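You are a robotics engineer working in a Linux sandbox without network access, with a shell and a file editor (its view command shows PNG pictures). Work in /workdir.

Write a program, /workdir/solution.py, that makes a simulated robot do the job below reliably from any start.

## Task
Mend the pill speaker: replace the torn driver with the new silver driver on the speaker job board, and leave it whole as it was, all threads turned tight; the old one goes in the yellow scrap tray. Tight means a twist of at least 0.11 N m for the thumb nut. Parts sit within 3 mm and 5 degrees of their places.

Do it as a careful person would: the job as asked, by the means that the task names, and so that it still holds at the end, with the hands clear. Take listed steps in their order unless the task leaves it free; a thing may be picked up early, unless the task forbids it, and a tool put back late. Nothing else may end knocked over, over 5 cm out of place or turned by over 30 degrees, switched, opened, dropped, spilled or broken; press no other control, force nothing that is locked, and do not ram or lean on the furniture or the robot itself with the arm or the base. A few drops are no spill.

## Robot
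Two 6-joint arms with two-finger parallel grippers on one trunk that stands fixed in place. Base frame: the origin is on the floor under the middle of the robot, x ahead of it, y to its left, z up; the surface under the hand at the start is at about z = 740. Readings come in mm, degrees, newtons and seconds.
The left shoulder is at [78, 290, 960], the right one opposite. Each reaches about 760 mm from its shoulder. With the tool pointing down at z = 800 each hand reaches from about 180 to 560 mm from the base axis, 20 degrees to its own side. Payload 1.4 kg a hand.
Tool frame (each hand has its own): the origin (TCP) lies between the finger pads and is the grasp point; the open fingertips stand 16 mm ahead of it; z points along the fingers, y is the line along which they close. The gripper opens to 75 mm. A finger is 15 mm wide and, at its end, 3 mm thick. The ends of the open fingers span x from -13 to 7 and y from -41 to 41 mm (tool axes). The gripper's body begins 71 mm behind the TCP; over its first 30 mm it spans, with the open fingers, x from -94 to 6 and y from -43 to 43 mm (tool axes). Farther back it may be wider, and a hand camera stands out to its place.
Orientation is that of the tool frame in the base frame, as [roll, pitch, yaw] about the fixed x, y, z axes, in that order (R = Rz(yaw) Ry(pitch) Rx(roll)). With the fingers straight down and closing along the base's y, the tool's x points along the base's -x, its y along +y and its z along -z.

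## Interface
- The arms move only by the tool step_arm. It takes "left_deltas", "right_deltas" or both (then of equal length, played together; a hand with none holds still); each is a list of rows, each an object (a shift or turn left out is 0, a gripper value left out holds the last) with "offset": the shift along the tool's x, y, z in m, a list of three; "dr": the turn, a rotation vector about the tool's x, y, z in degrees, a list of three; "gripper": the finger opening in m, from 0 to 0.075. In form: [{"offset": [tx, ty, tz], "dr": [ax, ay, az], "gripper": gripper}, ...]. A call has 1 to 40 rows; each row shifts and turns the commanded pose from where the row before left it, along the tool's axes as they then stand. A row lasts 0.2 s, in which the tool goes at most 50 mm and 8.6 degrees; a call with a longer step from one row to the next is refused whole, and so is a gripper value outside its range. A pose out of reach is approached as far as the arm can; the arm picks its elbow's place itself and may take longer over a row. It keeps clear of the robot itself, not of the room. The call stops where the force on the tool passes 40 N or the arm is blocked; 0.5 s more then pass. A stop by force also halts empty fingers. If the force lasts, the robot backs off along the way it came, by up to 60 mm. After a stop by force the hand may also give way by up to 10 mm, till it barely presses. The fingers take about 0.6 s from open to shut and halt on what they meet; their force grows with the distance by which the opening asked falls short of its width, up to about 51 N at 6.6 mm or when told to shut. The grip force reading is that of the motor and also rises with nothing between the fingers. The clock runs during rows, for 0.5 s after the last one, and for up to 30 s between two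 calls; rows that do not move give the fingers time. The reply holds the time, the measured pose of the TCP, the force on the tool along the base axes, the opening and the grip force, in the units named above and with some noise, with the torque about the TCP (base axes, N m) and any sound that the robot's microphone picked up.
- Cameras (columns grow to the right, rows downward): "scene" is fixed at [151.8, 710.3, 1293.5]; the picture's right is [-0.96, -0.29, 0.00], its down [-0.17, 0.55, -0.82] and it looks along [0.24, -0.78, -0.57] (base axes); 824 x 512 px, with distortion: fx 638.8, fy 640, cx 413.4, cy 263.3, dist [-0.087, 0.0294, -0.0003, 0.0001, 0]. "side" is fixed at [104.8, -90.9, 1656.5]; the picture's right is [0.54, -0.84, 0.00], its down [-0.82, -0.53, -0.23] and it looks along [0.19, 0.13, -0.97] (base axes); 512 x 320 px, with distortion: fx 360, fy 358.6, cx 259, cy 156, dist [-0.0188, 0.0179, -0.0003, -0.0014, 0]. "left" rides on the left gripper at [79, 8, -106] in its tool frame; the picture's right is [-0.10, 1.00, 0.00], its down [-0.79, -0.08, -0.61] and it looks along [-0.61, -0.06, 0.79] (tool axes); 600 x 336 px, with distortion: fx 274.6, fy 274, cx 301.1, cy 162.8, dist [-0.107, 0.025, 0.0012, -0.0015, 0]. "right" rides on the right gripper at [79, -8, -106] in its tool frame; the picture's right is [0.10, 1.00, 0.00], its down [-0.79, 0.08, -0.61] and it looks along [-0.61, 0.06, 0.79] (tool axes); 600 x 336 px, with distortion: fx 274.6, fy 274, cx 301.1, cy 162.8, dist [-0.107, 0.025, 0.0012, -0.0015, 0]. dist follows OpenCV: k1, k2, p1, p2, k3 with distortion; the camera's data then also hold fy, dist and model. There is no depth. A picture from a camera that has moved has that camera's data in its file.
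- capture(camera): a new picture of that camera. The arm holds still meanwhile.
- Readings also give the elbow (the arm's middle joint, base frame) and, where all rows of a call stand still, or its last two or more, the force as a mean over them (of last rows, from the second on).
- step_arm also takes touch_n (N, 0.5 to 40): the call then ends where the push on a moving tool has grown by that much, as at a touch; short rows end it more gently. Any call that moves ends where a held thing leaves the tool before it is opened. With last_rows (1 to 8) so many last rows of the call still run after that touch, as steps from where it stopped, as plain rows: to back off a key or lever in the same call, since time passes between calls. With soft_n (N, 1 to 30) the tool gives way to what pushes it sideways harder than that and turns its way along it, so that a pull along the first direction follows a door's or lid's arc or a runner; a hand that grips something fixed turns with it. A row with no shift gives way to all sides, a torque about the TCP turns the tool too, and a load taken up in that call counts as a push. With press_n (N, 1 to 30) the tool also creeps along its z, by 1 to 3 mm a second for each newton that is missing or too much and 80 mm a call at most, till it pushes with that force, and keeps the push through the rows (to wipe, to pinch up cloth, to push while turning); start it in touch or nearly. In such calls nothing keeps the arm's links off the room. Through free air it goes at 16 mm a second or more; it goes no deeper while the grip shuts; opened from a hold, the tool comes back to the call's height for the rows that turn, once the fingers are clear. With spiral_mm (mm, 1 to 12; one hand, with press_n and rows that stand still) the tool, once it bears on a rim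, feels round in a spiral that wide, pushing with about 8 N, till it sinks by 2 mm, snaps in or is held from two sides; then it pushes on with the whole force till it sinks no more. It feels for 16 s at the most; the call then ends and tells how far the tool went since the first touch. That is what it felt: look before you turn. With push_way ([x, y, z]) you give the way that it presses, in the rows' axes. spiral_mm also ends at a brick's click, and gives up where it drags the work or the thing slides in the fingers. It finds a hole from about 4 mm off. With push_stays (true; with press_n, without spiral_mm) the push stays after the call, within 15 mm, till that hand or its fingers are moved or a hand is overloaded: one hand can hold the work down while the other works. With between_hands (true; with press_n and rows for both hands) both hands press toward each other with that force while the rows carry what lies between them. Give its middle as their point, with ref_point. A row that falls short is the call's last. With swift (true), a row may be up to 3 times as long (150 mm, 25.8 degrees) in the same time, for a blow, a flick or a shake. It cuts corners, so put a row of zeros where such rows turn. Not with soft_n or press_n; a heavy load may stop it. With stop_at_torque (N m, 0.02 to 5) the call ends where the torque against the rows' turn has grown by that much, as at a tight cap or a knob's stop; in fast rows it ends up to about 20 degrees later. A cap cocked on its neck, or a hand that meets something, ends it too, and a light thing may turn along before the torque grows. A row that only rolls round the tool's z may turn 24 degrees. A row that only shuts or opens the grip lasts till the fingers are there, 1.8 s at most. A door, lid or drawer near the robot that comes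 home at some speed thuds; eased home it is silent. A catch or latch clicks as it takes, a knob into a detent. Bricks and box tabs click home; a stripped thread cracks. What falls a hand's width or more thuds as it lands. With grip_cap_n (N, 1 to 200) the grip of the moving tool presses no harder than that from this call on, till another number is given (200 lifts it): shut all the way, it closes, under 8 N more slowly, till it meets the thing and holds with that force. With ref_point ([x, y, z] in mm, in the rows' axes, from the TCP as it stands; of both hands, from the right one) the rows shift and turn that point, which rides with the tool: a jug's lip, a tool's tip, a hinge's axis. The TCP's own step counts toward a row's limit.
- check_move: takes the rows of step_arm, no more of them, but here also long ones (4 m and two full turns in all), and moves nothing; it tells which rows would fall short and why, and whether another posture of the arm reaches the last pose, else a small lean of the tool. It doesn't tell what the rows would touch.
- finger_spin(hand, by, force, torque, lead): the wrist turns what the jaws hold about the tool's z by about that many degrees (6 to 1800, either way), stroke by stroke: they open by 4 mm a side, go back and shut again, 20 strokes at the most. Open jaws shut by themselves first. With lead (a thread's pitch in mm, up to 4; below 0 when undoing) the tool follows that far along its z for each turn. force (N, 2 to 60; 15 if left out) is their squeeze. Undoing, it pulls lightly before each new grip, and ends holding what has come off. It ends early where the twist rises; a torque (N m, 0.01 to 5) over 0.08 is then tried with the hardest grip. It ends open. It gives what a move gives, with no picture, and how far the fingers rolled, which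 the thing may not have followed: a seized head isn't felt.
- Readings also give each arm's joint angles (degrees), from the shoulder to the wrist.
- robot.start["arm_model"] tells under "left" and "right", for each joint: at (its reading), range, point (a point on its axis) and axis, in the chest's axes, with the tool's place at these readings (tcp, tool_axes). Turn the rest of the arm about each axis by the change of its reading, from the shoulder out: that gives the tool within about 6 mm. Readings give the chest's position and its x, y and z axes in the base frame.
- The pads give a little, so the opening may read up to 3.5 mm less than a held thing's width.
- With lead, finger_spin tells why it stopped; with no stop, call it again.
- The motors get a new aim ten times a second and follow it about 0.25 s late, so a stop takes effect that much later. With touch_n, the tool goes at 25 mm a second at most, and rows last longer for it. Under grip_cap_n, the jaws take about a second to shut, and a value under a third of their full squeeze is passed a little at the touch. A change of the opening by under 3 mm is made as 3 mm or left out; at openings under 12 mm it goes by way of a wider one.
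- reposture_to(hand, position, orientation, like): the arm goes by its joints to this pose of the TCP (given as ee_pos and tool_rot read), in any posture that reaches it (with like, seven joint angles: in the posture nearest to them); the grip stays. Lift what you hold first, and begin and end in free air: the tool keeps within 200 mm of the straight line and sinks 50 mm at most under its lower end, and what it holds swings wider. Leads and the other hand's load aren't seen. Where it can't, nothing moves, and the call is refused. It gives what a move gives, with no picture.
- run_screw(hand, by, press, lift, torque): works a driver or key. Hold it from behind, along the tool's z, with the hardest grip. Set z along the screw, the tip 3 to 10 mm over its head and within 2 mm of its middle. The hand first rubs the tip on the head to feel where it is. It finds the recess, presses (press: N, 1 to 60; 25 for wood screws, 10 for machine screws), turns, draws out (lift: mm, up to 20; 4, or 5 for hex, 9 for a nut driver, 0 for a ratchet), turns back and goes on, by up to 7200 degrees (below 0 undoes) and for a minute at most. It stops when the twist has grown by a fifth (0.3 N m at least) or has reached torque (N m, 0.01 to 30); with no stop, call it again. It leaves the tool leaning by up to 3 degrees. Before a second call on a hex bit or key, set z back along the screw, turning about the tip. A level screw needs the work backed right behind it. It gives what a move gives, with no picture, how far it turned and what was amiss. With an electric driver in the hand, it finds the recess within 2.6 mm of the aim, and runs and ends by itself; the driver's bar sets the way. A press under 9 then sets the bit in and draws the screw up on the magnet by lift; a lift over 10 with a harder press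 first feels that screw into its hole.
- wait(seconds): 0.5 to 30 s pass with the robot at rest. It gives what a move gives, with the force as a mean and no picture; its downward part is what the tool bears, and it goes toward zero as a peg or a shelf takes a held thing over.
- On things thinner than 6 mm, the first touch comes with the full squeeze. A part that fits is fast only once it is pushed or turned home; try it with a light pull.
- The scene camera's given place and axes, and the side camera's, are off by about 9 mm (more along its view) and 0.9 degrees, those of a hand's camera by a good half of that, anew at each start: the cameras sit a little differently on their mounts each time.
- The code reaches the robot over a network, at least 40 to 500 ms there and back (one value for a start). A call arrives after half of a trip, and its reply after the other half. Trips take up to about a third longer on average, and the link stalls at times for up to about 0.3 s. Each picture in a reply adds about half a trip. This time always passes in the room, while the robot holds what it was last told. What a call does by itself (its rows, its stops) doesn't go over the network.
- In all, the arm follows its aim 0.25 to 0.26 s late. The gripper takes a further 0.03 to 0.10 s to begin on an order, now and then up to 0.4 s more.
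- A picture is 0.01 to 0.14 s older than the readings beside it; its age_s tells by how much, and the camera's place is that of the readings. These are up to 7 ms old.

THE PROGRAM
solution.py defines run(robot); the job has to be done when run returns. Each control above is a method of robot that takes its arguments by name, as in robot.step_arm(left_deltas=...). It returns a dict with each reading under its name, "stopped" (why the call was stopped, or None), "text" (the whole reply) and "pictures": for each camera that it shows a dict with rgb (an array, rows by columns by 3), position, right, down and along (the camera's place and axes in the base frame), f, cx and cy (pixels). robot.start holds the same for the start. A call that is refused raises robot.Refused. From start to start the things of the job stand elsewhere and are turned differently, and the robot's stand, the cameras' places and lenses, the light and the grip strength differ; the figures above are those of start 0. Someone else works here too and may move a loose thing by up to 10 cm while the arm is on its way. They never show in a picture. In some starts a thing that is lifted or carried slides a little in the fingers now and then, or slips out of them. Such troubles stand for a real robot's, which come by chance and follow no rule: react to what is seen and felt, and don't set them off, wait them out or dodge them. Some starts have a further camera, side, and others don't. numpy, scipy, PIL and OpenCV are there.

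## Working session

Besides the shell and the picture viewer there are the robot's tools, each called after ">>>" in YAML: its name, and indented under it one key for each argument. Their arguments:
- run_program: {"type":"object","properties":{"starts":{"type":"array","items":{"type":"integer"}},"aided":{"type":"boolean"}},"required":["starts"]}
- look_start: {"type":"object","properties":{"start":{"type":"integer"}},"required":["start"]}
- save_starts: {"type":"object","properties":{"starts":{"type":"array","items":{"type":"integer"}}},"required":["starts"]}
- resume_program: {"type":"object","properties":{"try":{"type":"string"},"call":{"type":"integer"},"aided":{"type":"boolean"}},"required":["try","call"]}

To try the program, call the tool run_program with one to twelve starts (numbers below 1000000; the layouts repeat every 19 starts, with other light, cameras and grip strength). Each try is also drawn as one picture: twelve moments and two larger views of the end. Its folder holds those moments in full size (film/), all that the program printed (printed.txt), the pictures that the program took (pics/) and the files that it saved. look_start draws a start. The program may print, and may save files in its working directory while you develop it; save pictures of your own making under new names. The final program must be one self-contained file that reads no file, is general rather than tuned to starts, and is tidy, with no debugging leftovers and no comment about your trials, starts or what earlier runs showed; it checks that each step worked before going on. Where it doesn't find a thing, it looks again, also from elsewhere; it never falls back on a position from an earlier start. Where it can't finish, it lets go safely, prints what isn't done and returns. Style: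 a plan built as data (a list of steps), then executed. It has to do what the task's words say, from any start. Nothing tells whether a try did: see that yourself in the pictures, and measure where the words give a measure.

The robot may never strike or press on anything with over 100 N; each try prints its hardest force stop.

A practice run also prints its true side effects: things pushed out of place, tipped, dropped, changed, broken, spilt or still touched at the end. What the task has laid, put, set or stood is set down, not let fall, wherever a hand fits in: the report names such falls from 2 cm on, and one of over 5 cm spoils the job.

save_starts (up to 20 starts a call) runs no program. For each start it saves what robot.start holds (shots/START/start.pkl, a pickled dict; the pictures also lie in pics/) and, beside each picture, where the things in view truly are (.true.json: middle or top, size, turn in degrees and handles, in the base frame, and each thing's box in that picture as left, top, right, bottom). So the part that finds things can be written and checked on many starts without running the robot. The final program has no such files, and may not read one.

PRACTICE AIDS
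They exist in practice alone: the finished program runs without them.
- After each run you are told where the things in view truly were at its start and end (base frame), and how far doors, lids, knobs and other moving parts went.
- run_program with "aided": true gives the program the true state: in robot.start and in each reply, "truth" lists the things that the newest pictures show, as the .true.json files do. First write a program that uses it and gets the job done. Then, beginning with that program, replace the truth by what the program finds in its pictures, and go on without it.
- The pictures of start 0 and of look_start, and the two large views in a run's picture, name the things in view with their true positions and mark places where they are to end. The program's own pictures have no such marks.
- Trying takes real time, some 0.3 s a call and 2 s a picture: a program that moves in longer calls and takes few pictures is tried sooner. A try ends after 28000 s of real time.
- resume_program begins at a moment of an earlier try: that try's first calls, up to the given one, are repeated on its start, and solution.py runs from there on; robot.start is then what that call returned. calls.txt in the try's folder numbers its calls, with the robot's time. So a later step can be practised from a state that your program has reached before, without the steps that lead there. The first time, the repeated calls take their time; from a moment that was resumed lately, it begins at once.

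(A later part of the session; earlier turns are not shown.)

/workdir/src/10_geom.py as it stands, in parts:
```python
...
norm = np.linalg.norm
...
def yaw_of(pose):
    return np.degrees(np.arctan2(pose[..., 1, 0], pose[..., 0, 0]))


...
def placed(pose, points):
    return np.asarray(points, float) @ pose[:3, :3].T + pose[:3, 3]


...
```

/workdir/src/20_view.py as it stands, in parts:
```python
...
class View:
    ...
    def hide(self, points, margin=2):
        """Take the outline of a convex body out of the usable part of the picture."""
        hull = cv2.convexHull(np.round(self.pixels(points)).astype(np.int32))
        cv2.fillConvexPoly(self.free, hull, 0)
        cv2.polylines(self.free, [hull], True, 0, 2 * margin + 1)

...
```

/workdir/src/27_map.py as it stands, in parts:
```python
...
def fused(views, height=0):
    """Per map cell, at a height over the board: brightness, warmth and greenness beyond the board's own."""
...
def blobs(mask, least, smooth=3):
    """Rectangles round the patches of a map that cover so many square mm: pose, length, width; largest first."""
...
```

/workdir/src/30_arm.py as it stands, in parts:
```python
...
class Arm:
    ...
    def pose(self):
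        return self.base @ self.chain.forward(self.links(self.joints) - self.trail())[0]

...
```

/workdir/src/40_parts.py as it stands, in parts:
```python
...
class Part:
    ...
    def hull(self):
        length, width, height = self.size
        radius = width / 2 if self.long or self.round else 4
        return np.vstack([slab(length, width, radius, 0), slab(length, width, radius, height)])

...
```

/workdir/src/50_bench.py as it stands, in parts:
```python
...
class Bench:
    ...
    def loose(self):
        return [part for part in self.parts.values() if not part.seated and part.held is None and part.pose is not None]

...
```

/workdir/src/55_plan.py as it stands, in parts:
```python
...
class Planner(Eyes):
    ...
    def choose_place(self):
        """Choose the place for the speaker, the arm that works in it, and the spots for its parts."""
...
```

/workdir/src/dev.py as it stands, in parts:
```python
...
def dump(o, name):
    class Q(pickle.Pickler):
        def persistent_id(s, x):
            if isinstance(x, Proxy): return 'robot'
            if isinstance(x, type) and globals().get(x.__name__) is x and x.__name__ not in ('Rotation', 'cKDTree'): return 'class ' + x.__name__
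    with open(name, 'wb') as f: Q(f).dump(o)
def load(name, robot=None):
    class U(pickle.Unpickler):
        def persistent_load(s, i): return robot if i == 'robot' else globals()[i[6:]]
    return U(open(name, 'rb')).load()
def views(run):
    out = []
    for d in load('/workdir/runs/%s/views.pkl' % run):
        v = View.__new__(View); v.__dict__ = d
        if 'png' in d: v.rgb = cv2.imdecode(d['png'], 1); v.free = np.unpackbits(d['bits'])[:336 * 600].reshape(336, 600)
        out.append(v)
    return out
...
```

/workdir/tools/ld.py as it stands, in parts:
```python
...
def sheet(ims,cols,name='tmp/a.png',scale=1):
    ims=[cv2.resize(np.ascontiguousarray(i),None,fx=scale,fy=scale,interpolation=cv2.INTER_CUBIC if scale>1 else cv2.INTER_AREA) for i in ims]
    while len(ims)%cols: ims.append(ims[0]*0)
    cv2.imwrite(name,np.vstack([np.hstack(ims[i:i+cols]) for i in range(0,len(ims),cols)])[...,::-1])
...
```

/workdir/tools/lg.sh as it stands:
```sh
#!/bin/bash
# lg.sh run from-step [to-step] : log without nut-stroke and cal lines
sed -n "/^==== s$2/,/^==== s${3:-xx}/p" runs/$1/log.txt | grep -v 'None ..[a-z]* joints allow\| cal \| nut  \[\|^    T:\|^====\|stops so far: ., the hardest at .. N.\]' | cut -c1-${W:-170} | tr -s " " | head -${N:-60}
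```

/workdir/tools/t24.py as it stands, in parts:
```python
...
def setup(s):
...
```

```bash
cd /workdir; cat src/70_job.py src/dev.py; cat exp/full.py
```

```text
# ---------------------------------------------------------------- the job

class Job(Hands):
    """The steps. Each goes on from whatever state it finds, so that it can be tried again."""

    def learn_cameras(self):
        for arm in self.arms:
            if arm.mount is arm.given_mount:
                self.learn_camera(arm)
                self.park(arm)

    def get_ready(self):
        """Have the speaker at a good place, and both arms calibrated."""
        if self.origin is None:
            self.origin = self.speaker.pose
        if self.place is None or effort(self.place, self.speaker.pose[None])[0] > 0.45:
            place = self.choose_place()
            if effort(place, self.speaker.pose[None])[0] > 0.05:
                self.carry_speaker(place)
            self.place = self.speaker.pose
        first, second = sorted(self.arms, key=lambda arm: not arm.learned)
        if not second.learned:
            self.learn_arms((first, VIEWPOINTS[:5]), (second, VIEWPOINTS), (first, VIEWPOINTS[4:]))
            self.place = self.speaker.pose
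            self.survey()
        if self.reallot() < -10:
            self.place = None
            raise Trouble("there is no room for the parts")

    def take_out(self, part):
        if part.seated or self.housed(part):
            self.get_ready()
            if part.seated and part is self.grille:
                arm = self.pull_grille()
            elif part.seated and part.round:
                arm = self.unscrew(part)
            else:
                way = self.resting_place(part, self.takers(part), self.givers(part))
                if way is None:
                    raise Trouble(f"there is no room for the {part.name}")
                self.pick(part, way)
                arm = way.arm
            self.set_aside(arm)

    def in_tray(self, part):
        return not part.seated and (abs(placed(inv(self.tray.pose), part.pose[:3, 3])[:2]) < [34, 27]).all()

    def scrap(self, part):
        if not self.in_tray(part):
            if part.seated:
                self.get_ready()
            way = self.fetch(part)
            self.put(way.arm, way.pose, self.tray)
        if not self.in_tray(part):
            raise Trouble(f"the {part.name} isn't in the tray")

    def put_in(self, part):
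        self.get_ready()
        if part.round:
            self.screw(part)
        elif not part.seated:
            if not self.sits(part):
                self.fit(part)
            part.seated = True
            self.settle(part)
        if part is self.grille:
            self.press_home()

    def put_back(self):
        """Stand the speaker where it was found, or as near to that as there is room."""
        places, room = self.spots(self.speaker, self.blocks(self.speaker))
        places = np.vstack([self.origin[None], places[effort(self.origin, places) < 1.5]])
        free = self.room(placed_all(places, self.speaker.spine()[0]), self.blocks(self.speaker)) > 32
        costs = effort(self.origin, places) + 9 * ~(free & (self.carries(places)[1] > -10))
        if effort(self.origin, self.speaker.pose[None])[0] > costs.min() + 0.3:
            self.carry_speaker(places[costs.argmin()])

    def stand_clear(self):
        for arm in self.arms:
            self.park(arm)

    def free_hands(self):
        """Set down what the hands still hold, and take them off the work."""
        for arm in self.arms:
            part = arm.part
            arm.load[:] = 0
            arm.reset()
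            if part is not None:
                arm.grip(0, part.force)
                if arm.width < part.across - 6:
                    part.pose, part.held, arm.part = self.where(part), None, None
                else:
                    arm.load[2] = part.weight
            elif not arm.parked:
                arm.grip(min(75, arm.width + 14))
        for arm in self.arms:
            if arm.pose[2, 3] < GRILLE_TOP + 25:
                arm.rise(25 if arm.part else GRILLE_TOP + 30 - arm.pose[2, 3])
        for arm in self.arms:
            if arm.part is not None:
                self.set_aside(arm)

    def regroup(self):
        """After a trouble: free the hands, and see anew where everything is."""
        self.free_hands()
        if self.origin is not None:
            for part in self.loose():
                if part is not self.tray:
                    self.search(part)
            self.survey()

    def attempt(self, action, *arguments, tries=6):
        for count in range(tries):
            try:
                if count:
                    self.regroup()
                action(self, *arguments)
                return True
            except (Trouble, self.robot.Refused) as trouble:
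                print(f"    trouble: {trouble}")
        return False


PLAN = [
    ("find where the cameras sit on the hands", Job.learn_cameras),
    ("find the speaker", Job.find_speaker),
    ("find the board, the tray and the new driver", Job.survey),
    ("bring the speaker within reach of both arms", Job.get_ready),
    ("pull the grille off", Job.take_out, "grille"),
    ("unscrew the first thumb nut", Job.take_out, "first nut"),
    ("unscrew the second thumb nut", Job.take_out, "second nut"),
    ("take the clamp plate out", Job.take_out, "plate"),
    ("take the gasket out", Job.take_out, "gasket"),
    ("see which driver is torn", Job.tell_drivers_apart),
    ("put the torn driver into the scrap tray", Job.scrap, "torn driver"),
    ("put the new driver in", Job.put_in, "new driver"),
    ("put the gasket back", Job.put_in, "gasket"),
    ("put the clamp plate back", Job.put_in, "plate"),
    ("screw the second thumb nut tight", Job.put_in, "second nut"),
    ("screw the first thumb nut tight", Job.put_in, "first nut"),
    ("press the grille on", Job.put_in, "grille"),
    ("stand the speaker where it was", Job.put_back),
    ("take the hands clear", Job.stand_clear),
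]


def run(robot):
    job = Job(robot)
    for index, (words, action, *names) in enumerate(PLAN):
        print(words)
        if not job.attempt(action, *[job.parts[name] for name in names]):
            job.attempt(Job.free_hands, tries=1)
            job.attempt(Job.stand_clear, tries=1)
            print("not done: " + "; ".join(step[0] for step in PLAN[index:]))
            return
    print("the speaker is mended")


# ---------------------------------------------------------------- development only
import pickle, io, zlib, traceback, sys, time as _time, builtins
np.set_printoptions(precision=1, suppress=True, linewidth=200)
LOGF = None
def log(*a):
    global LOGF
    if LOGF is None: LOGF = open('log.txt', 'w')
    builtins.print(*a, file=LOGF, flush=True)
class Proxy:
    def __init__(s, robot, calls=0):
        s.r, s.start, s.Refused, s.calls, s.log, s.truth, s.time, s.last = robot, robot.start, robot.Refused, calls, [], {}, 0, robot.start
        s.keep(robot.start)
    def keep(s, rep):
        s.time = rep.get('time', s.time)
        if 'left_ee_pos' in rep: s.last = rep
        if rep.get('truth') is not None: s.truth = rep['truth']
    def __getattr__(s, name):
        if name.startswith('__') or name == 'r': raise AttributeError(name)
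        f = getattr(s.r, name)
        def call(**kw):
            s.calls += 1
            rep = f(**kw); s.keep(rep)
            if name != 'capture' and (rep.get('stopped') or extra(rep)): log('   !', s.calls, name, rep.get('stopped'), extra(rep))
            return rep
        return call
def extra(rep): return [l for l in rep['text'].split('\n') if l and not l.startswith(('right_', 'chest', 'left_', 'time', 'stops so')) and 'joints allow' not in l]
VIEWS, MOVES, FITS = [], [], []
_look = Arm.look
def look(self):
    v = _look(self); v.call = self.robot.calls; v.truth = self.robot.truth; v.width = self.width
    d = {k: x for k, x in v.__dict__.items() if k not in ('log', 'rgb', 'free')}
    d['png'] = cv2.imencode('.png', v.rgb)[1]; d['bits'] = np.packbits(v.free)
    VIEWS.append(d); return v
Arm.look = look
def tru(robot, name, near=None):
    c = [t for t in robot.truth if name in t['name']]
    if near is not None: c.sort(key=lambda t: norm(np.array(t['centre'][:2]) - near[:2]))
    return c[0] if c else None
def short(t): return '%s %s %s %s' % (t['name'].split()[-1] if 'driver' != t['name'].split()[-1] else t['name'][:4], [round(x, 1) for x in t['centre']], round(t['yaw'], 1), t.get('tilt'))
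def tr(robot, *only):
    log('    T:', '; '.join(short(t) for t in robot.truth if any(o in t['name'] for o in only)))
def dump(o, name):
    class Q(pickle.Pickler):
        def persistent_id(s, x):
            if isinstance(x, Proxy): return 'robot'
            if isinstance(x, type) and globals().get(x.__name__) is x and x.__name__ not in ('Rotation', 'cKDTree'): return 'class ' + x.__name__
    with open(name, 'wb') as f: Q(f).dump(o)
def load(name, robot=None):
    class U(pickle.Unpickler):
        def persistent_load(s, i): return robot if i == 'robot' else globals()[i[6:]]
    return U(open(name, 'rb')).load()
def views(run):
    out = []
    for d in load('/workdir/runs/%s/views.pkl' % run):
        v = View.__new__(View); v.__dict__ = d
        if 'png' in d: v.rgb = cv2.imdecode(d['png'], 1); v.free = np.unpackbits(d['bits'])[:336 * 600].reshape(336, 600)
        out.append(v)
    return out
View.__getattr__ = lambda s, n: s.__dict__.setdefault('log', np.log(s.rgb.astype(np.float32) + 30)) if n == 'log' else object.__getattribute__(s, n)
def drawn(v, pose, solids, im=None, k=3, colour=(255, 0, 255)):
    if im is None: im = cv2.resize(v.rgb, None, fx=k, fy=k, interpolation=cv2.INTER_CUBIC)
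    for s in solids:
        px = outline(v, pose, s)[1]
        for p, ok in zip(px, v.shows(px)):
            if ok: cv2.circle(im, tuple(np.round((p + .5) * k - .5).astype(int).tolist()), 1 if k > 1.9 else 0, colour, -1)
    return im
def crop(im, v, point, half=60, k=3):
    c = (v.pixels(point) * k).astype(int); h = half * k
    return np.pad(im, ((2 * h, 2 * h), (2 * h, 2 * h), (0, 0)))[max(c[1] + h, 0):max(c[1] + h, 0) + 2 * h, max(c[0] + h, 0):max(c[0] + h, 0) + 2 * h]
_send = Arm.send
def send(self, rows, rest=1, **o):
    q0 = self.joints
    try: return _send(self, rows, rest, **o)
    finally:
        r = self.robot.last
        MOVES.append(dict(arm=self.side, call=self.robot.calls, t=self.robot.time, q0=q0, q=self.joints, aim=self.aim, way=getattr(self, 'way', None), n=len(rows), rest=rest, o=o, F=r[self.side + '_contact_force'], M=r[self.side + '_moment'], w=self.width, f=r[self.side + '_finger_force'], stop=r.get('stopped'), pose=self.pose, friction=self.friction, droop=self.droop,
                          who='/'.join(f.name for f in traceback.extract_stack()[-6:-1] if f.name not in ('attempt', 'run', 'traced', 'move'))))
Arm.send = send
_fit_shape, LAST = fit_shape, [None, 0]
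def fit_shape(*a, **k):
    LAST[:] = _fit_shape(*a, **k); return tuple(LAST)
_match = Eyes.match
def match(self, view, part, guess, *a, **k):
    LAST[:] = None, 0
    pose = _match(self, view, part, guess, *a, **k)
    if isinstance(self.robot, Proxy):
        holes = self.shows_holes(part); got = pose if holes else LAST[0]
        FITS.append(dict(call=view.call, name=part.name, guess=guess, pose=got, edges=[Edge(slab(230, 58, 29, part.size[2]))] if holes else self.edges(part), agree=LAST[1], free=np.packbits(view.free), a=a, k=k))
        log('      c%d %s %s%s %s' % (view.call, view.arm[0], part.name, ' (held)' if part.held is not None else '', 'NONE' if pose is None else ''), *([] if got is None else [got[:3, 3], '%.1f' % yaw_of(got), 'd', gap(guess, got), 'ag %.2f' % LAST[1]]))
    return pose
Eyes.match = match
def trace(cls, *names):
    for name in names:
        def wrap(f, name=name):
            def traced(self, *a, **k):
                if not isinstance(self.robot, Proxy): return f(self, *a, **k)
                t0 = _time.process_time()
                what = [x.name if isinstance(x, Part) else x.side if isinstance(x, Arm) else '%s ease %.0f' % (x.arm.side, x.ease) if isinstance(x, Way) else '%s %.0f' % (x[:3, 3], yaw_of(x)) for x in a if isinstance(x, (Part, Arm, Way)) or isinstance(x, np.ndarray) and x.shape == (4, 4)]
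                log('  %s c%d t%.0f' % (name, self.robot.calls, self.robot.time), *what)
                r = f(self, *a, **k)
                if name in ('search', 'reallot'): log('    ->', r, 'cpu %.1f' % (_time.process_time() - t0), *([a[0].pose[:3, 3], '%.0f' % yaw_of(a[0].pose)] if a else []))
                if name == 'choose_place': log('    ->', r[:2, 3], '%.0f' % yaw_of(r), 'worker', self.worker.side, 'holder', self.holder and self.holder.side, 'cpu %.1f' % (_time.process_time() - t0))
                if name in ('put', 'fit', 'screw', 'press_home', 'unscrew'): tr(self.robot, 'nut', 'driver', 'plate', 'housing', 'grille')
                return r
            return traced
        setattr(cls, name, wrap(getattr(cls, name)))
trace(Hands, 'pick', 'put', 'insert', 'fit', 'pull_grille', 'press_home', 'unscrew', 'screw', 'start_nut', 'comes_off', 'choose_place', 'search', 'survey', 'reallot', 'learn_arms')
trace(Job, 'regroup')
_wiggle = Hands.wiggle
def wiggle(arm, middle, radius):
    z = arm.pose[2, 3]; _wiggle(arm, middle, radius); log('      c%d wiggle %.1f dz %.1f' % (arm.robot.calls, radius, arm.pose[2, 3] - z))
Hands.wiggle = staticmethod(wiggle)
_reset = Arm.reset
def reset(self):
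    if not self.unsure: log('      c%d reset %s lag' % (self.robot.calls, self.side), self.lag())
    _reset(self)
Arm.reset = reset
_calibrate = Eyes.calibrate
def calibrate(self):
    r = _calibrate(self)
    if isinstance(self.robot, Proxy): log('      c%d cal %s n%d worst %.1f' % (self.robot.calls, self.sightings[-1][0][0], len(self.sightings), r), self.stands[-1])
    return r
Eyes.calibrate = calibrate
def finish(): dump(VIEWS, 'views.pkl'); dump(MOVES, 'moves.pkl'); dump(FITS, 'fits.pkl')
def mark(b, name):
    dump(b, name + '.pkl'); log('==== %s call %d t %.0f cpu %.0f' % (name, b.robot.calls, b.robot.time, _time.process_time()))
_init = Trouble.__init__
def trouble_init(self, *a):
    _init(self, *a)
    if LOGF: log('   TROUBLE', *a, ' @', '/'.join('%s:%d' % (f.name, f.lineno) for f in traceback.extract_stack()[-9:-1] if f.name not in ('attempt', 'run', 'traced', 'steps')))
Trouble.__init__ = trouble_init
def steps(job, first=0, last=99, tries=3):
    try:
        for index, (words, action, *names) in list(enumerate(PLAN))[first:last]:
            mark(job, 's%02d' % index); log('#', words)
            if not job.attempt(action, *[job.parts[n] for n in names], tries=tries):
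                print('FAILED at', index, words, 'call', job.robot.calls)
                return False
            finish()
        print('DONE call', job.robot.calls, 't', job.robot.time)
    except Exception:
        log(traceback.format_exc()); print(traceback.format_exc()[-400:])
    finally:
        mark(job, 'end'); finish()
def wake(robot, run, pkl, call):
    robot = Proxy(robot, call); b = load('/workdir/runs/%s/%s.pkl' % (run, pkl), robot)
    for k, q in make_parts().items(): b.parts[k].edges = q.edges
    if 'left_ee_pos' in robot.start:
        for a in b.arms: a.note(robot.start)
    return b
def run(robot):
    steps(Job(Proxy(robot)))
```

```bash
cd /workdir; cat src/20_view.py src/25_fit.py src/27_map.py; cat tools/t24.py; cat tools/ld.py tools/lib.py
```

```text
# ---------------------------------------------------------------- pictures

class View:
    """A picture with its lens and the camera's pose."""

    def __init__(self, picture, pose):
        self.rgb, self.pose = picture["rgb"], pose
        self.lens = np.array([[picture["f"], 0, picture["cx"]], [0, picture["fy"], picture["cy"]], [0, 0, 1]])
        self.dist = np.array(picture["dist"], float)
        self.log = np.log(self.rgb.astype(np.float32) + 30)
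        self.free = np.ones(self.rgb.shape[:2], np.uint8)

    def pixels(self, points):
        local = (np.asarray(points, float) - self.pose[:3, 3]) @ self.pose[:3, :3]
        depth = np.maximum(local[..., 2], 1e-3)
        x, y = np.clip(local[..., 0] / depth, -3, 3), np.clip(local[..., 1] / depth, -3, 3)
        k1, k2, p1, p2 = self.dist[:4]
        r = x * x + y * y
        gain = 1 + k1 * r + k2 * r * r
        bent = np.stack([x * gain + 2 * p1 * x * y + p2 * (r + 2 * x * x),
                         y * gain + 2 * p2 * x * y + p1 * (r + 2 * y * y)], -1)
        return bent * np.diag(self.lens)[:2] + self.lens[:2, 2]

    def on_plane(self, pixels, plane):
        """Where the rays through the pixels meet the xy plane of a pose: x and y in that pose's frame."""
        flat = cv2.undistortPointsIter(np.asarray(pixels, float).reshape(-1, 1, 2), self.lens, self.dist,
                                       None, None, (3, 30, 1e-8))[:, 0]
        camera = inv(plane) @ self.pose
        rays = np.c_[flat, np.ones(len(flat))] @ camera[:3, :3].T
        return camera[:2, 3] - rays[:, :2] * (camera[2, 3] / np.minimum(rays[:, 2:], -1e-3))

    def sample(self, image, pixels):
        """Values of an image of this view at pixels given as rows x columns x 2."""
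        return cv2.remap(image, pixels.astype(np.float32), None, cv2.INTER_LINEAR)

    def shows(self, pixels):
        spots = np.round(pixels).astype(int)
        height, width = self.free.shape
        inside = ((spots >= 2) & (spots < [width - 2, height - 2])).all(-1)
        return inside & (self.free[spots[..., 1].clip(0, height - 1), spots[..., 0].clip(0, width - 1)] > 0)

    def hide(self, points, margin=2):
        """Take the outline of a convex body out of the usable part of the picture."""
        hull = cv2.convexHull(np.round(self.pixels(points)).astype(np.int32))
        cv2.fillConvexPoly(self.free, hull, 0)
        cv2.polylines(self.free, [hull], True, 0, 2 * margin + 1)

    def from_above(self, plane, half_x, half_y, step):
        """The picture laid onto a plane (first index along its x), and which cells it shows."""
        x, y = np.meshgrid(np.arange(-half_x, half_x + 1e-6, step), np.arange(-half_y, half_y + 1e-6, step),
                           indexing="ij")
        pixels = self.pixels(placed(plane, np.stack([x, y, 0 * x], -1)))
        return self.sample(self.log, pixels), self.shows(pixels)


def rises(view, colour, pixels, normals, reach):
    """Along each normal: the offset and the height of the steepest rise of a colour (None: of any change)."""
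    offsets = np.arange(-reach - 2, reach + 2.01, 0.5)
    profile = view.sample(view.log, pixels[:, None] + normals[:, None] * offsets[:, None])
    slope = ndi.gaussian_filter1d(profile, 1.4, axis=1, order=1)[:, 3:-3]
    slope = norm(slope, axis=2) / 3 ** 0.5 if colour is None else slope @ colour
    rows, best = np.arange(len(slope)), slope[:, 1:-1].argmax(1) + 1
    before, peak, after = slope[rows, best - 1], slope[rows, best], slope[rows, best + 1]
    offset = offsets[3:-3][best] + 0.25 * (before - after) / np.minimum(before - 2 * peak + after, -1e-6)
    return offset, np.where((peak >= before) & (peak >= after), peak, 0)


# The outline of a finger as its own camera sees it: x, thickness from the inner face, z.
FINGER = np.array([[5.29, 22.25, -47.34], [5.23, 7.45, -11.82], [5.10, 2.95, 14.15], [6.18, 0, 15.29],
                   [-6.07, 0.08, 15.97], [-19.03, 0, 0.66], [-34.77, 1.12, -16.34], [-49.14, 2.08, -32.34]])
FINGER_SPOTS = [np.linspace(*span) for span in ((.05, .9, 10), (.1, .88, 8), (.5, .5, 1), (.25, .8, 4),
                                                (.2, .9, 4), (.1, .9, 4), (.1, .9, 4))]


def finger_edges(width):
    """Points on the outlines of both fingers in the tool frame, and the outlines' directions."""
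    legs = np.diff(FINGER, axis=0)
    points = np.vstack([start + spots[:, None] * leg for start, leg, spots in zip(FINGER, legs, FINGER_SPOTS)])
    ways = np.repeat(legs / norm(legs, axis=1)[:, None], [len(spots) for spots in FINGER_SPOTS], axis=0)
    points[:, 1] += width / 2
    mirror = np.array([1, -1, 1])
    return np.vstack([points, points * mirror]), np.vstack([ways, -ways * mirror])


def fit_mount(shots, nominal):
    """The camera's pose in the tool frame from (view, opening) pairs, and the share of edges that agree."""
    state = np.zeros(7)
    for reach in (30, 20, 10, 6, 4, 3, 2, 2):
        found = []
        for view, width in shots:
            view.pose = nudged(nominal, state[:6])
            points, ways = finger_edges(width)
            pixels = view.pixels(points)
            along = view.pixels(points + 0.1 * ways) - pixels
            normals = along[:, ::-1] * [-1, 1] / norm(along, axis=1)[:, None]
            offset, height = rises(view, np.ones(3) / 3, pixels, normals, reach)
            found.append((view, points, pixels + normals * offset[:, None], normals, height > 0.03))

        def misses(values):
            result = []
            for view, points, targets, normals, good in found:
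                view.pose = nudged(nominal, values[:6])
                result.append((((view.pixels(points) - targets) * normals).sum(1) + values[6])[good])
            return np.concatenate(result + [values * [.03, .03, .03, .2, .2, .2, 1]])

        state = least_squares(misses, state, loss="soft_l1", f_scale=max(0.3, reach / 10), max_nfev=8).x
    agree = (abs(misses(state)[:-7]) < 0.6).sum() / sum(len(item[1]) for item in found)
    return nudged(nominal, state[:6]), agree


HOLE_PITCH = np.array([5.755, 6.145])
HOLE_CELLS = np.array([(i, j) for i in range(-13, 14) for j in range(-2, 3) if abs(i) + abs(j) < 15], float)


def dark_dots(view, plane):
    """Middles of the small round dark spots on a plane, in its frame, and a measure of how dotted some places look."""
    flat, shown = view.from_above(plane, 190, 190, 0.5)
    shown = ndi.minimum_filter(shown, 7, mode="constant")
    grey = np.log(np.exp(flat).mean(2).clip(30) - 22)
    pit = cv2.GaussianBlur(grey, (0, 0), 4.2) - cv2.GaussianBlur(grey, (0, 0), 1.9)
    i, j = np.nonzero((pit == ndi.maximum_filter(pit, 7)) & (pit > 0.05) & shown)
    ii, jj = pit[i + 1, j] - 2 * pit[i, j] + pit[i - 1, j], pit[i, j + 1] - 2 * pit[i, j] + pit[i, j - 1]
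    ij = (pit[i + 1, j + 1] + pit[i - 1, j - 1] - pit[i + 1, j - 1] - pit[i - 1, j + 1]) / 4
    gi, gj = (pit[i + 1, j] - pit[i - 1, j]) / 2, (pit[i, j + 1] - pit[i, j - 1]) / 2
    det = ii * jj - ij ** 2
    keep = det > 0.12 * (ii + jj) ** 2
    det = np.where(keep, det, 1)
    signs = shown * (np.clip(pit / 0.04, 0, 1) - 0.5)
    return (np.c_[i - (jj * gi - ij * gj) / det, j - (ii * gj - ij * gi) / det][keep] * 0.5 - 190,
            lambda spots: signs[tuple(np.round(2 * spots + 380).clip(0, 760).astype(int).T)].sum())


def hole_lattice(view, guess):
    """The grille's holes near a guess of its top: their places on the grille and their pixels, or None."""
    flat, dotted = dark_dots(view, guess)
    if len(flat) < 50:
        return None
    distance, neighbour = cKDTree(flat).query(flat, 5)
    inner = np.nonzero((abs(distance[:, 1:] - 6) < 1.4).all(1))[0]
    if len(inner) < 10:
        return None
    seed = inner[np.argmin(norm(flat[inner] - np.median(flat[inner], 0), axis=1))]
    inner = inner[norm(flat[inner] - flat[seed], axis=1) < 90]
    links = (flat[neighbour[inner, 1:]] - flat[inner, None]).reshape(-1, 2) @ [1, 1j]
    angle = np.angle(((links / abs(links)) ** 4).sum()) / 4
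    grid = (flat - flat[seed]) @ [1, 1j] * np.exp(-1j * angle) / np.median(distance[inner, 1:])
    if grid[inner].imag.std() > grid[inner].real.std():
        grid = grid * (1j if angle > 0 else -1j)
    grid = np.c_[grid.real, grid.imag]
    for radius in (1.6, 2.6, 4.5, 8, 14, 30):
        cells = np.round(grid)
        good = (norm(grid - cells, axis=1) < 0.25) & (norm(cells, axis=1) < radius)
        if good.sum() < 5:
            return None
        if radius < 3:
            lifted = np.c_[flat, np.ones(len(flat))]
            grid = lifted @ np.linalg.lstsq(lifted[good], cells[good], rcond=None)[0]
        else:
            mapping = cv2.findHomography(flat[good], cells[good])[0]
            if mapping is None:
                return None
            grid = cv2.perspectiveTransform(flat[None], mapping)[0]
    good = norm(grid - np.round(grid), axis=1) < 0.12
    shifts = np.array(list(np.ndindex(29, 5))) - (14, 2)
    scores = np.array([dotted(cv2.perspectiveTransform((HOLE_CELLS - shift)[None], inv(mapping))[0]) for shift in shifts])
    cells = np.round(grid) + shifts[scores.argmax()]
    good &= (abs(cells) <= [13, 2]).all(1) & (abs(cells).sum(1) < 15)
    cells, spots = cells[good], flat[good]
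    if np.diff(np.sort(scores))[-1] < 0.9 or len(cells) < 60:
        return None
    zeros = np.zeros(len(cells))
    return np.c_[cells * HOLE_PITCH, zeros], view.pixels(placed(guess, np.c_[spots, zeros]))


def sight_grille(view, guess):
    """The pose of the grille's top and that measurement's weight matrix in the camera's frame, or None."""
    holes = hole_lattice(view, guess)
    if holes is None:
        return None
    points, pixels = holes
    _, turn, shift = cv2.solvePnP(points, pixels, view.lens, view.dist)
    seen = view.pose @ pose_of(shift[:, 0], cv2.Rodrigues(turn)[0])
    if norm(view.pixels(placed(seen, points)) - pixels, axis=1).mean() > 0.5 or tilt_of(seen) > 30:
        return None
    seen = inv(view.pose) @ seen

    def project(pose):
        return view.pixels(placed(view.pose @ pose, points)).ravel()

    slope = np.array([project(nudged(seen, step)) - project(seen) for step in 0.01 * np.eye(6)]).T / 0.01
    spread = inv(slope.T @ slope) * 0.2 ** 2 + np.diag([.4, .4, .4, .2, .2, .1]) ** 2
    top = view.pose @ seen
    return top @ at(yaw=180 * (top[:2, 0] @ guess[:2, 0] < 0)), inv(np.linalg.cholesky(spread))


# ---------------------------------------------------------------- fitting shapes to pictures

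def disc(radius, z, x=0.0, y=0.0):
    angles = np.linspace(0, 2 * np.pi, 32, endpoint=False) + np.pi / 32
    return np.c_[x + radius * np.cos(angles), y + radius * np.sin(angles), np.full(32, float(z))]


def slab(length, width, radius, z):
    """A level rectangle with rounded corners."""
    points = disc(radius, z)
    points[:, :2] += np.sign(points[:, :2]) * [length / 2 - radius, width / 2 - radius]
    return points


class Edge:
    """The outline of a convex solid, and the colour that rises on the way out of it (None: any change).

    With side 1 or -1, only the part that faces the camera or faces away from it shows."""

    def __init__(self, solid, colour=None, side=0):
        self.solid, self.colour, self.side = solid, colour, side


def outline(view, pose, edge):
    """Points about 3 pixels apart on an edge, their pixels and the outward normals."""
    solid = edge.solid
    local = placed(inv(view.pose) @ pose, solid)
    flat = local[:, :2] / np.maximum(local[:, 2:], 5) * view.lens[0, 0]
    order = cv2.convexHull(flat.astype(np.float32), returnPoints=False)[:, 0]
    order = np.r_[order, order[0]]
    run = np.r_[0, np.cumsum(norm(np.diff(flat[order], axis=0), axis=1))]
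    stops = np.linspace(0, run[-1], int(np.clip(run[-1] / 3, 10, 200)), endpoint=False)
    points, ahead = (np.array([np.interp(stops + step, run, column) for column in solid[order].T]).T
                     for step in (0, 0.3))
    pixels = view.pixels(placed(pose, points))
    along = view.pixels(placed(pose, ahead)) - pixels
    normals = along[:, ::-1] * [1, -1] / (norm(along, axis=1)[:, None] + 1e-9)
    facing = ((view.pixels(placed(pose, points - [0, 0, 1])) - pixels) * normals).sum(1)
    keep = facing * edge.side >= 0.3 * abs(edge.side)
    return points[keep], pixels[keep], normals[keep]


def seek_shape(view, guess, edges, span, swing, allowed=None):
    """The pose, up to span mm and swing degrees from a guess, that has most of its edges on the picture's."""
    step = 0.6 if span < 20 else 1.5
    plane = guess @ at(z=max(np.median(edge.solid[:, 2]) for edge in edges))
    spots, ways, colours = [], [], []
    for edge in edges:
        _, pixels, normals = outline(view, guess, edge)
        keep = view.shows(pixels) | (span >= 20)
        if keep.sum() > 1:
            pixels, normals = pixels[keep][::2], normals[keep][::2]
            spots.append(view.on_plane(pixels, plane) @ [1, 1j])
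            along = view.on_plane(pixels + normals[:, ::-1] * [-0.2, 0.2], plane) @ [1, 1j] - spots[-1]
            ways.append(np.angle(along * 1j))
            colours += [edge.colour] * len(pixels)
    if not spots:
        return guess, 0.0
    spots, ways = np.concatenate(spots) / step, np.concatenate(ways)
    rim, half = int(abs(spots).max()) + 2, int(span / step)
    flat, shown = view.from_above(plane, (rim + half) * step, (rim + half) * step, step)
    slope = [ndi.gaussian_filter(flat, (1.2, 1.2, 0), order=order) * 1.2 for order in ((1, 0, 0), (0, 1, 0))]
    shown, strengths, best = ndi.binary_erosion(shown, iterations=3), {}, (guess, -1.0)

    def strength(colour, way):
        if (id(colour), way) not in strengths:
            cos, sin = np.cos(way * np.pi / 12), np.sin(way * np.pi / 12)
            across, along = slope[0] * cos + slope[1] * sin, slope[1] * cos - slope[0] * sin
            across, along = (norm(part, axis=2) / 3 ** 0.5 if colour is None else part @ colour
                             for part in (across, along))
            rise = np.maximum(across - abs(along), 0)
            strengths[id(colour), way] = np.where(shown, rise / (rise + 0.04), 0.12).astype(np.float32)
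        return strengths[id(colour), way]

    turns = int(np.radians(swing) * rim / 1.5)
    for turn in np.radians(swing) * np.arange(-turns, turns + 1) / max(turns, 1):
        score = np.zeros((2 * half + 1, 2 * half + 1), np.float32)
        for spot, way, colour in zip(spots * np.exp(1j * turn), np.round((ways + turn) * 12 / np.pi) % 24, colours):
            i, j = rim + round(spot.real), rim + round(spot.imag)
            score += strength(colour, way)[i:i + 2 * half + 1, j:j + 2 * half + 1]
        if allowed is not None:
            score *= allowed
        i, j = np.unravel_index(score.argmax(), score.shape)
        if score[i, j] / len(spots) > best[1]:
            best = guess @ at((i - half) * step, (j - half) * step, 0, np.degrees(turn)), score[i, j] / len(spots)
    return best


def fit_shape(view, start, edges, spread, reach=3):
    """Move a pose till the edges lie on the picture's own; returns it and the share of edges that agree.

    spread tells how far the pose may be off along and about its own axes."""
    state, pose, agree = np.zeros(6 + len(edges)), start, 0.0

    def moved(values):
        return start @ nudged(np.eye(4), values[:6] * spread)

    for reach in [size for size in (12, 8, 5, 3, 2, 1.5, 1.5) if size <= reach]:
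        slopes, misses, total = [], [], 0
        poses = [moved(state[:6] + step) for step in 0.01 * np.eye(6)]
        for k, edge in enumerate(edges):
            points, pixels, normals = outline(view, pose, edge)
            if not len(points):
                continue
            swell = 0.4 * np.eye(len(edges))[k]
            pixels = pixels + normals * (swell @ state[6:])
            offset, height = rises(view, edge.colour, pixels, normals, reach)
            shown = view.shows(pixels)
            good = shown & (height > 0.015) & view.shows(pixels + normals * offset[:, None])
            before = view.pixels(placed(pose, points[good]))
            shifts = [((view.pixels(placed(other, points[good])) - before) * normals[good]).sum(1) / 0.01
                      for other in poses]
            slopes.append(np.c_[np.array(shifts).T, np.tile(swell, (good.sum(), 1))])
            misses.append(offset[good])
            total += shown.sum()
        slope, miss = np.vstack(slopes), np.concatenate(misses)
        if len(miss) < 10:
            return pose, 0.0
        step = 0 * state
        for scale in np.geomspace(reach, max(0.7, reach / 5), 5):
            weight = min(1, 100 / len(miss)) / max(1, reach / 4) / (1 + ((miss - slope @ step) / scale) ** 2) ** 2
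            step = np.linalg.solve(slope.T * weight @ slope + np.eye(len(state)), slope.T @ (weight * miss) - state)
        state = state + step
        pose, agree = moved(state), (abs(miss - slope @ step) < 0.8).sum() / max(total, 25)
    return pose, agree


# ---------------------------------------------------------------- a map of the bench

BOARD = 749.0
MAP, MAP_HALF, CELL = at(420, 70, BOARD), (240, 480), 3.0


def map_points():
    x, y = np.meshgrid(*(np.arange(-half, half + 1e-6, CELL) for half in MAP_HALF), indexing="ij")
    return placed(MAP, np.stack([x, y, 0 * x], -1))


def fused(views, height=0):
    """Per map cell, at a height over the board: brightness, warmth and greenness beyond the board's own."""
    flats = [view.from_above(raised(MAP, height), *MAP_HALF, CELL) for view in views]
    colours = np.ma.array([np.ma.array(flat @ np.array([DARK, BLUE, [-0.5, 1, -0.5]]).T, mask=np.dstack([~shown] * 3))
                           for flat, shown in flats])
    middle = (abs(map_points()[..., :2] - [390, 70]) < [85, 220]).all(-1)
    for side in {view.arm for view in views}:
        own = [view.arm == side for view in views]
        colours[own] -= np.ma.median(colours[own][:, middle].reshape(-1, 3), axis=0)
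    return np.ma.median(colours, axis=0).filled(np.nan)


def blobs(mask, least, smooth=3):
    """Rectangles round the patches of a map that cover so many square mm: pose, length, width; largest first."""
    labels, _ = ndi.label(ndi.binary_opening(mask, np.ones((smooth, smooth))))
    areas, found = np.bincount(labels.ravel())[1:] * CELL ** 2, []
    for index in np.argsort(-areas)[:(areas >= least).sum()]:
        cells = np.argwhere(labels == index + 1) * CELL - MAP_HALF
        (x, y), (length, width), yaw = cv2.minAreaRect(cells.astype(np.float32))
        if length < width:
            length, width, yaw = width, length, yaw + 90
        found.append((MAP @ at(x, y, 0, yaw % 180), length + CELL, width + CELL))
    return found
exec(open('tools/lib.py').read())
def setup(s):
    b=bench(s,Job); T=lay(s)
    b.speaker.pose=T['speaker']; b.tray.pose=T['tray']; b.parts['new driver'].pose=T['new']
    pose=T['board']; pose=pose@at(yaw=-90*round(yaw_of(pose)/90))
    width,length=330,660
    b.board=pose,np.array([165,330.])
    b.clutter=[(b.board[0] @ at(x, y), half, BOARD + 35) for x, y, half in ((width / 2 + 118, 0, (100, 600)), (0, length / 2 + 118, (400, 100)), (0, -length / 2 - 118, (400, 100)))]
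    b.clutter.append((T['rest']@at(yaw=-90*round(yaw_of(T['rest'])/90)),(59,33),BOARD+18))
    b.nearest(b.speaker.pose,b.arms)[0].learned=True
    return b
def P(p): return np.round(np.c_[(520-p[:,1])*.55,(680-p[:,0])*.55]).astype(np.int32)
def box(im,pose,half,c,t=1): cv2.polylines(im,[P(placed(pose,[[a*half[0],b*half[1],0] for a,b in ((1,1),(1,-1),(-1,-1),(-1,1))]))],True,c,t)
def picture(b,s,place):
    im=np.full((300,500,3),255,np.uint8); box(im,*b.board,(150,150,150))
    for p,h,_ in b.blocks(): box(im,p,h,(0,0,0))
    if place is not None: box(im,place,(115,29),(255,0,0),2)
    for q in b.parts.values():
        if q.spot is not None:
            box(im,q.spot,np.array(q.size[:2])/2,(0,0,255)); cv2.putText(im,q.name[:3],tuple(P(q.spot[None,:3,3])[0].tolist()),0,.4,(0,120,0))
    cv2.putText(im,'%d w:%s h:%s'%(s,b.worker and b.worker.side[0],b.holder and b.holder.side[0]),(3,16),0,.6,(0,0,0),2)
    return im
if __name__=='__main__':
  ims=[]
  for s in map(int,sys.argv[1:]):
    b=setup(s); t=time.time(); place=None
    try:
        place=b.choose_place(); t=time.time()-t
        start=b.speaker.pose; ce=b.carries(place[None])[1][0]; b.speaker.pose=place
        out=[]
        for n in ('torn driver','new driver'):
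            q=b.parts[n]; w=b.direct(b.takers(q),b.givers(q)); out.append('%s:%s'%(n[:4],'relay' if w is None else '%s%.0f'%(w.arm.side[0],w.ease)))
        print(s,'%.1fs'%t,'move',gap(start,place)[[0,1,5]].round(),'carry %.0f pull %.0f allot %.0f'%(ce,b.pull()[0],b.reallot()),b.worker.side,*out)
        b.speaker.pose=start
    except Trouble as e: print(s,e)
    ims.append(picture(b,s,place))
  sheet(ims,4 if len(ims)>9 else 3,name='tmp/p%s.png'%sys.argv[1])
import glob
for f in sorted(glob.glob('/workdir/src/[0-9]*.py'))+['/workdir/src/dev.py']: exec(compile(open(f).read(),f,'exec'))
np.set_printoptions(precision=2)
def sheet(ims,cols,name='tmp/a.png',scale=1):
    ims=[cv2.resize(np.ascontiguousarray(i),None,fx=scale,fy=scale,interpolation=cv2.INTER_CUBIC if scale>1 else cv2.INTER_AREA) for i in ims]
    while len(ims)%cols: ims.append(ims[0]*0)
    cv2.imwrite(name,np.vstack([np.hstack(ims[i:i+cols]) for i in range(0,len(ims),cols)])[...,::-1])
def lab(v,mask=False):
    im=v.rgb.copy()
    if mask: im[v.free==0]//=2; im[v.free==0,0]+=60
    cv2.putText(im,str(v.call),(3,16),0,.6,(255,255,0),2); return im
import json,glob,sys,time
exec(open('tools/ld.py').read())
def things(s):
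    T={}
    for f in glob.glob('shots/%d/pics/*.true.json'%s):
        for t in json.load(open(f))['things']:
            if 'centre' in t and 'size' in t and 'foot_top_z' in t: T[(t['name'],tuple(t['centre']))]=t
    return list(T.values())
class R0: pass
def bench(s,cls=None):
    r=R0(); r.start=pickle.load(open('shots/%d/start.pkl'%s,'rb')); r.Refused=Exception
    return (cls or Hands)(r)
def lay(s):
    T=things(s); g=lambda n:[t for t in T if n in t['name']][0]
    P=lambda t,o=0:at(*t['centre'][:2],BOARD,t['yaw']+o)
    return dict(speaker=P(g('grille'),180),new=P(g('silver')),tray=P(g('scrap tray')),rest=P(g('rest')),board=P(g('board')))
```

```bash
cd /workdir; ls runs | tail -20; for s in 1 6; do echo == $s; N=70 W=170 tools/lg.sh 038_start$s 0; done
```

```text
032_start0
032_start18
033_start0
033_start11
033_start18
033_start5
034_start1
034_start2
034_start3
034_start4
035_start4
036_start4
037_start1
037_start20
037_start21
037_start23
038_start1
038_start3
038_start6
038_start7
== 1
# find where the cameras sit on the hands
# find the speaker
 c30 l speaker [540.1 73.6 758.8] 118.5 d [-12.4 15.7 9.8 -2.3 -4.6 -5.1] ag 0.00
 learn_arms c30 t45
# find the board, the tray and the new driver
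# bring the speaker within reach of both arms
 choose_place c58 t102
 -> [504.5 179.1] 74 worker left holder left cpu 26.3
 pick c58 t102 speaker left ease 16
 c60 l speaker [526.5 89.7 748.1] 116.9 d [-0.3 -0.3 -0.9 0. 0.3 -0.2] ag 0.00
 put c66 t145 left [504.5 179.1 749. ] 74
 c74 l speaker [500.3 182.3 748.6] 74.0 d [ 0.6 0.6 -0.4 0.3 0.4 -0. ] ag 0.00
 learn_arms c74 t158
 TROUBLE the right camera doesn't find the grille @ _run_code:88/<module>:75/get_ready:1809/learn_arms:1066
 regroup c89 t190
 c89 reset left lag [-0.3 -0.1 0.6 0.4 -0.6 -0.5]
 c90 reset right lag [-0.1 1.5 -1.3 1.4 -0.7 -0.6]
 search c92 t194 speaker
 c95 l speaker [499.1 181. 747.9] 74.0 d [-1.6 -0.1 -1.1 0.1 0. 0.2] ag 0.00
 -> True cpu 0.2 [499.1 181. 747.9] 74
 search c95 t202 new driver
 -> True cpu 0.5 [494. 328.4 749.1] 122
 survey c97 t205
 learn_arms c107 t220
 TROUBLE the right camera doesn't find the grille @ _run_code:88/<module>:75/get_ready:1809/learn_arms:1066
 regroup c122 t251
 c122 reset left lag [-0.1 -0.7 0.6 1.1 -0.5 -0.3]
 c123 reset right lag [-0.2 1.1 -0.6 0.7 -0.9 -0.5]
 search c125 t255 speaker
 c128 l speaker [499.3 180.8 747.6] 74.0 d [-1.2 -0.6 -1.4 -0. 0. 0. ] ag 0.00
 -> True cpu 0.2 [499.3 180.8 747.6] 74
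 search c128 t262 new driver
 -> True cpu 0.5 [493.8 327.1 749. ] 122
 survey c130 t265
 TROUBLE the job board isn't to be found @ <module>:75/regroup:1896/survey:1110
== 6
# find where the cameras sit on the hands
# find the speaker
 c30 l speaker [518.2 153.5 749. ] 76.5 d [11.8 14.4 -0. 0. 1.4 -1.5] ag 0.00
 learn_arms c30 t53
# find the board, the tray and the new driver
# bring the speaker within reach of both arms
 choose_place c58 t117
 -> [489. 173.9] 75 worker left holder left cpu 20.9
 pick c58 t117 speaker left ease 20
 c60 l speaker [522.7 154.1 748.7] 78.9 d [-0.4 0.4 -0.3 0.1 0.1 -0.1] ag 0.00
 put c65 t154 left [489. 173.9 749. ] 75
 c73 l speaker [484.2 174.7 748.8] 75.4 d [ 0. 0. -0.2 0. 0.1 0.2] ag 0.00
 learn_arms c73 t168
 TROUBLE the right camera doesn't find the grille @ _run_code:88/<module>:75/get_ready:1809/learn_arms:1066
 regroup c88 t204
 c88 reset left lag [-0.4 -0.6 0.4 1. -0.4 -0.9]
 c89 reset right lag [-0. 1.5 -1.2 1. -0.8 -0.7]
 search c91 t208 speaker
 c94 l speaker [483.5 174.6 748.8] 75.3 d [-1.1 0.4 -0.2 0.1 0. 0.1] ag 0.00
 -> True cpu 0.2 [483.5 174.6 748.8] 75
 search c94 t217 new driver
 -> True cpu 0.5 [417. 238. 749.3] 105
 survey c96 t220
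 learn_arms c106 t237
 TROUBLE the right camera doesn't find the grille @ _run_code:88/<module>:75/get_ready:1809/learn_arms:1066
 regroup c121 t272
 c121 reset left lag [-0.2 -0.3 0.4 0.6 -0.5 -0.7]
 c122 reset right lag [-0.1 1.3 -1. 0.9 -0.8 -0.7]
 search c124 t276 speaker
 c127 l speaker [483.8 175. 748.8] 75.4 d [-0.9 0.2 -0.2 -0. -0.1 0.2] ag 0.00
 -> True cpu 0.2 [483.8 175. 748.8] 75
 search c127 t284 new driver
 -> True cpu 0.6 [417. 238.7 749.3] 105
 survey c129 t287
 learn_arms c139 t305
 TROUBLE the right camera doesn't find the grille @ _run_code:88/<module>:75/get_ready:1809/learn_arms:1066
```

```bash
cd /workdir; cat > tools/s1.py <<'EOF'
exec(open('tools/lib.py').read())
run=sys.argv[1]; V=views(run); b=load('runs/%s/end.pkl'%run)
groups=[]
for lo,hi in [tuple(map(int,a.split('-'))) for a in sys.argv[2:]]:
    vs=[v for v in V if lo<=v.call<=hi]
    print([v.call for v in vs])
    c=fused(vs); bright,warm,green=np.moveaxis(c,-1,0)
    m=(abs(warm) < 0.2) & (abs(green) < 0.06) & (bright < 0.6)
    f=blobs(m,50000,5); print([(p[:2,3],yaw_of(p),l,w) for p,l,w in f])
    im=np.nan_to_num(np.dstack([128+bright*80,128+warm*150,128+green*400]),nan=0).clip(0,255).astype(np.uint8)
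    groups+= [im[::-1,::-1], np.dstack([m[::-1,::-1]*255]*3).astype(np.uint8)]
sheet(groups,2,scale=1.5)
EOF
python tools/s1.py 038_start1 48-58 98-107 131-140
```

```text
[48, 50, 52, 54, 56, 58]
[(array([478.29, 101.95]), np.float64(89.09777069091797), 654.6278076171875, 370.0174255371094), (array([219.,  70.]), np.float64(90.0), 963.0, 81.0)]
[99, 101, 103, 105, 107]
[(array([459.77, 101.29]), np.float64(89.04515838623048), 653.1097412109375, 333.3540954589844)]
[132, 134, 136, 138, 140]
[(array([458.34, 102.16]), np.float64(89.05564880371094), 654.6531982421875, 330.3511047363281)]
```

```bash
cd /workdir; cat > tools/s1.py <<'EOF'
exec(open('tools/lib.py').read())
run=sys.argv[1]; V=views(run); b=load('runs/%s/end.pkl'%run)
groups=[]
for lo,hi in [tuple(map(int,a.split('-'))) for a in sys.argv[2:]]:
    vs=[v for v in V if lo<=v.call<=hi]
    print([v.call for v in vs])
    for part in b.loose():
        if part.seen:
            for view in vs: view.hide(placed(part.pose, part.hull()), 3)
    c=fused(vs); bright,warm,green=np.moveaxis(c,-1,0)
    m=(abs(warm) < 0.2) & (abs(green) < 0.06) & (bright < 0.6)
    f=blobs(m,50000,5); print([(p[:2,3],yaw_of(p),l,w) for p,l,w in f])
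    im=np.nan_to_num(np.dstack([128+bright*80,128+warm*150,128+green*400]),nan=0).clip(0,255).astype(np.uint8)
    groups+= [im[::-1,::-1], np.dstack([m[::-1,::-1]*255]*3).astype(np.uint8)]
sheet(groups,2,scale=1.5)
EOF
python tools/s1.py 038_start1 98-107 131-140
```

```text
[99, 101, 103, 105, 107]
[(array([459.71, 101.27]), np.float64(89.03443908691406), 653.1325073242188, 333.3575744628906)]
[132, 134, 136, 138, 140]
[(array([455.62,  -1.97]), np.float64(88.9583740234375), 446.87213134765625, 327.9281005859375), (array([459.27, 273.3 ]), np.float64(178.2901840209961), 330.57049560546875, 309.0875549316406)]
```

View /workdir/tmp/a.png

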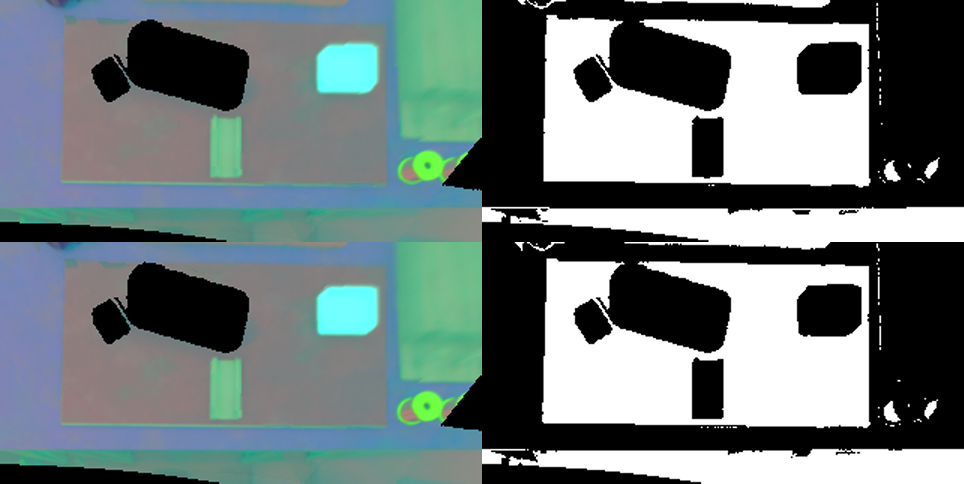

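```bash
cd /workdir
cat > tools/t30.py <<'EOF'
__name__='x'
exec(open('tools/t24.py').read())
out={}
for s in map(int,sys.argv[2:]):
    b=setup(s); t=time.time()
    place=b.choose_place()
    out[s]=dict(start=b.speaker.pose,place=place,worker=b.worker.side,holder=b.holder.side)
    print(s,'%.0fs'%(time.time()-t),b.speaker.pose[:2,3],'->',place[:2,3],'%.0f'%yaw_of(place),b.worker.side,b.holder.side,[ '%.0f'%norm(place[:2,3]-a.chain.points[0,:2]) for a in b.arms],flush=True)
pickle.dump(out,open('tmp/places%s.pkl'%sys.argv[1],'wb'))
EOF
(python tools/t30.py a 0 1 2 3 4 5 6 7 8 9 > tmp/ta.txt 2>&1 &) ; python tools/t30.py b 10 11 12 13 14 15 16 17 18 > tmp/tb.txt 2>&1; sleep 25; cat tmp/ta.txt tmp/tb.txt
```

```text
0 32s [405.  91.] -> [373.42 137.03] 76 left left ['353', '538']
1 26s [526.  89.] -> [493. 173.] 75 left left ['451', '641']
2 58s [447.  82.] -> [378.7  177.39] 88 left right ['342', '574']
3 20s [501.  98.] -> [467.74 133.74] 74 left left ['440', '595']
4 14s [508.  34.] -> [303.42 189.8 ] 89 left right ['267', '547']
5 9s [450. 127.] -> [401.25 137.79] 106 left right ['378', '555']
10 25s [415. 349.] -> [376.63   8.45] 61 left right ['431', '442']
11 3s [402.  87.] -> [391.21 100.52] 91 left left ['387', '520']
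12 19s [467. 118.] -> [445.37 183.31] 93 left right ['402', '618']
13 9s [408.  75.] -> [414.25 101.17] 74 left right ['406', '535']
14 24s [473. 199.] -> [390. 147.] 75 left left ['364', '555']
15 6s [489. 148.] -> [447.59 179.38] 88 left right ['406', '617']
16 2s [273. 263.] -> [443.63 224.81] 91 left left ['391', '650']
17 44s [469. -20.] -> [419.9  124.24] 91 left left ['400', '556']
18 17s [422. 134.] -> [408. 117.] 90 left right ['393', '543']
```

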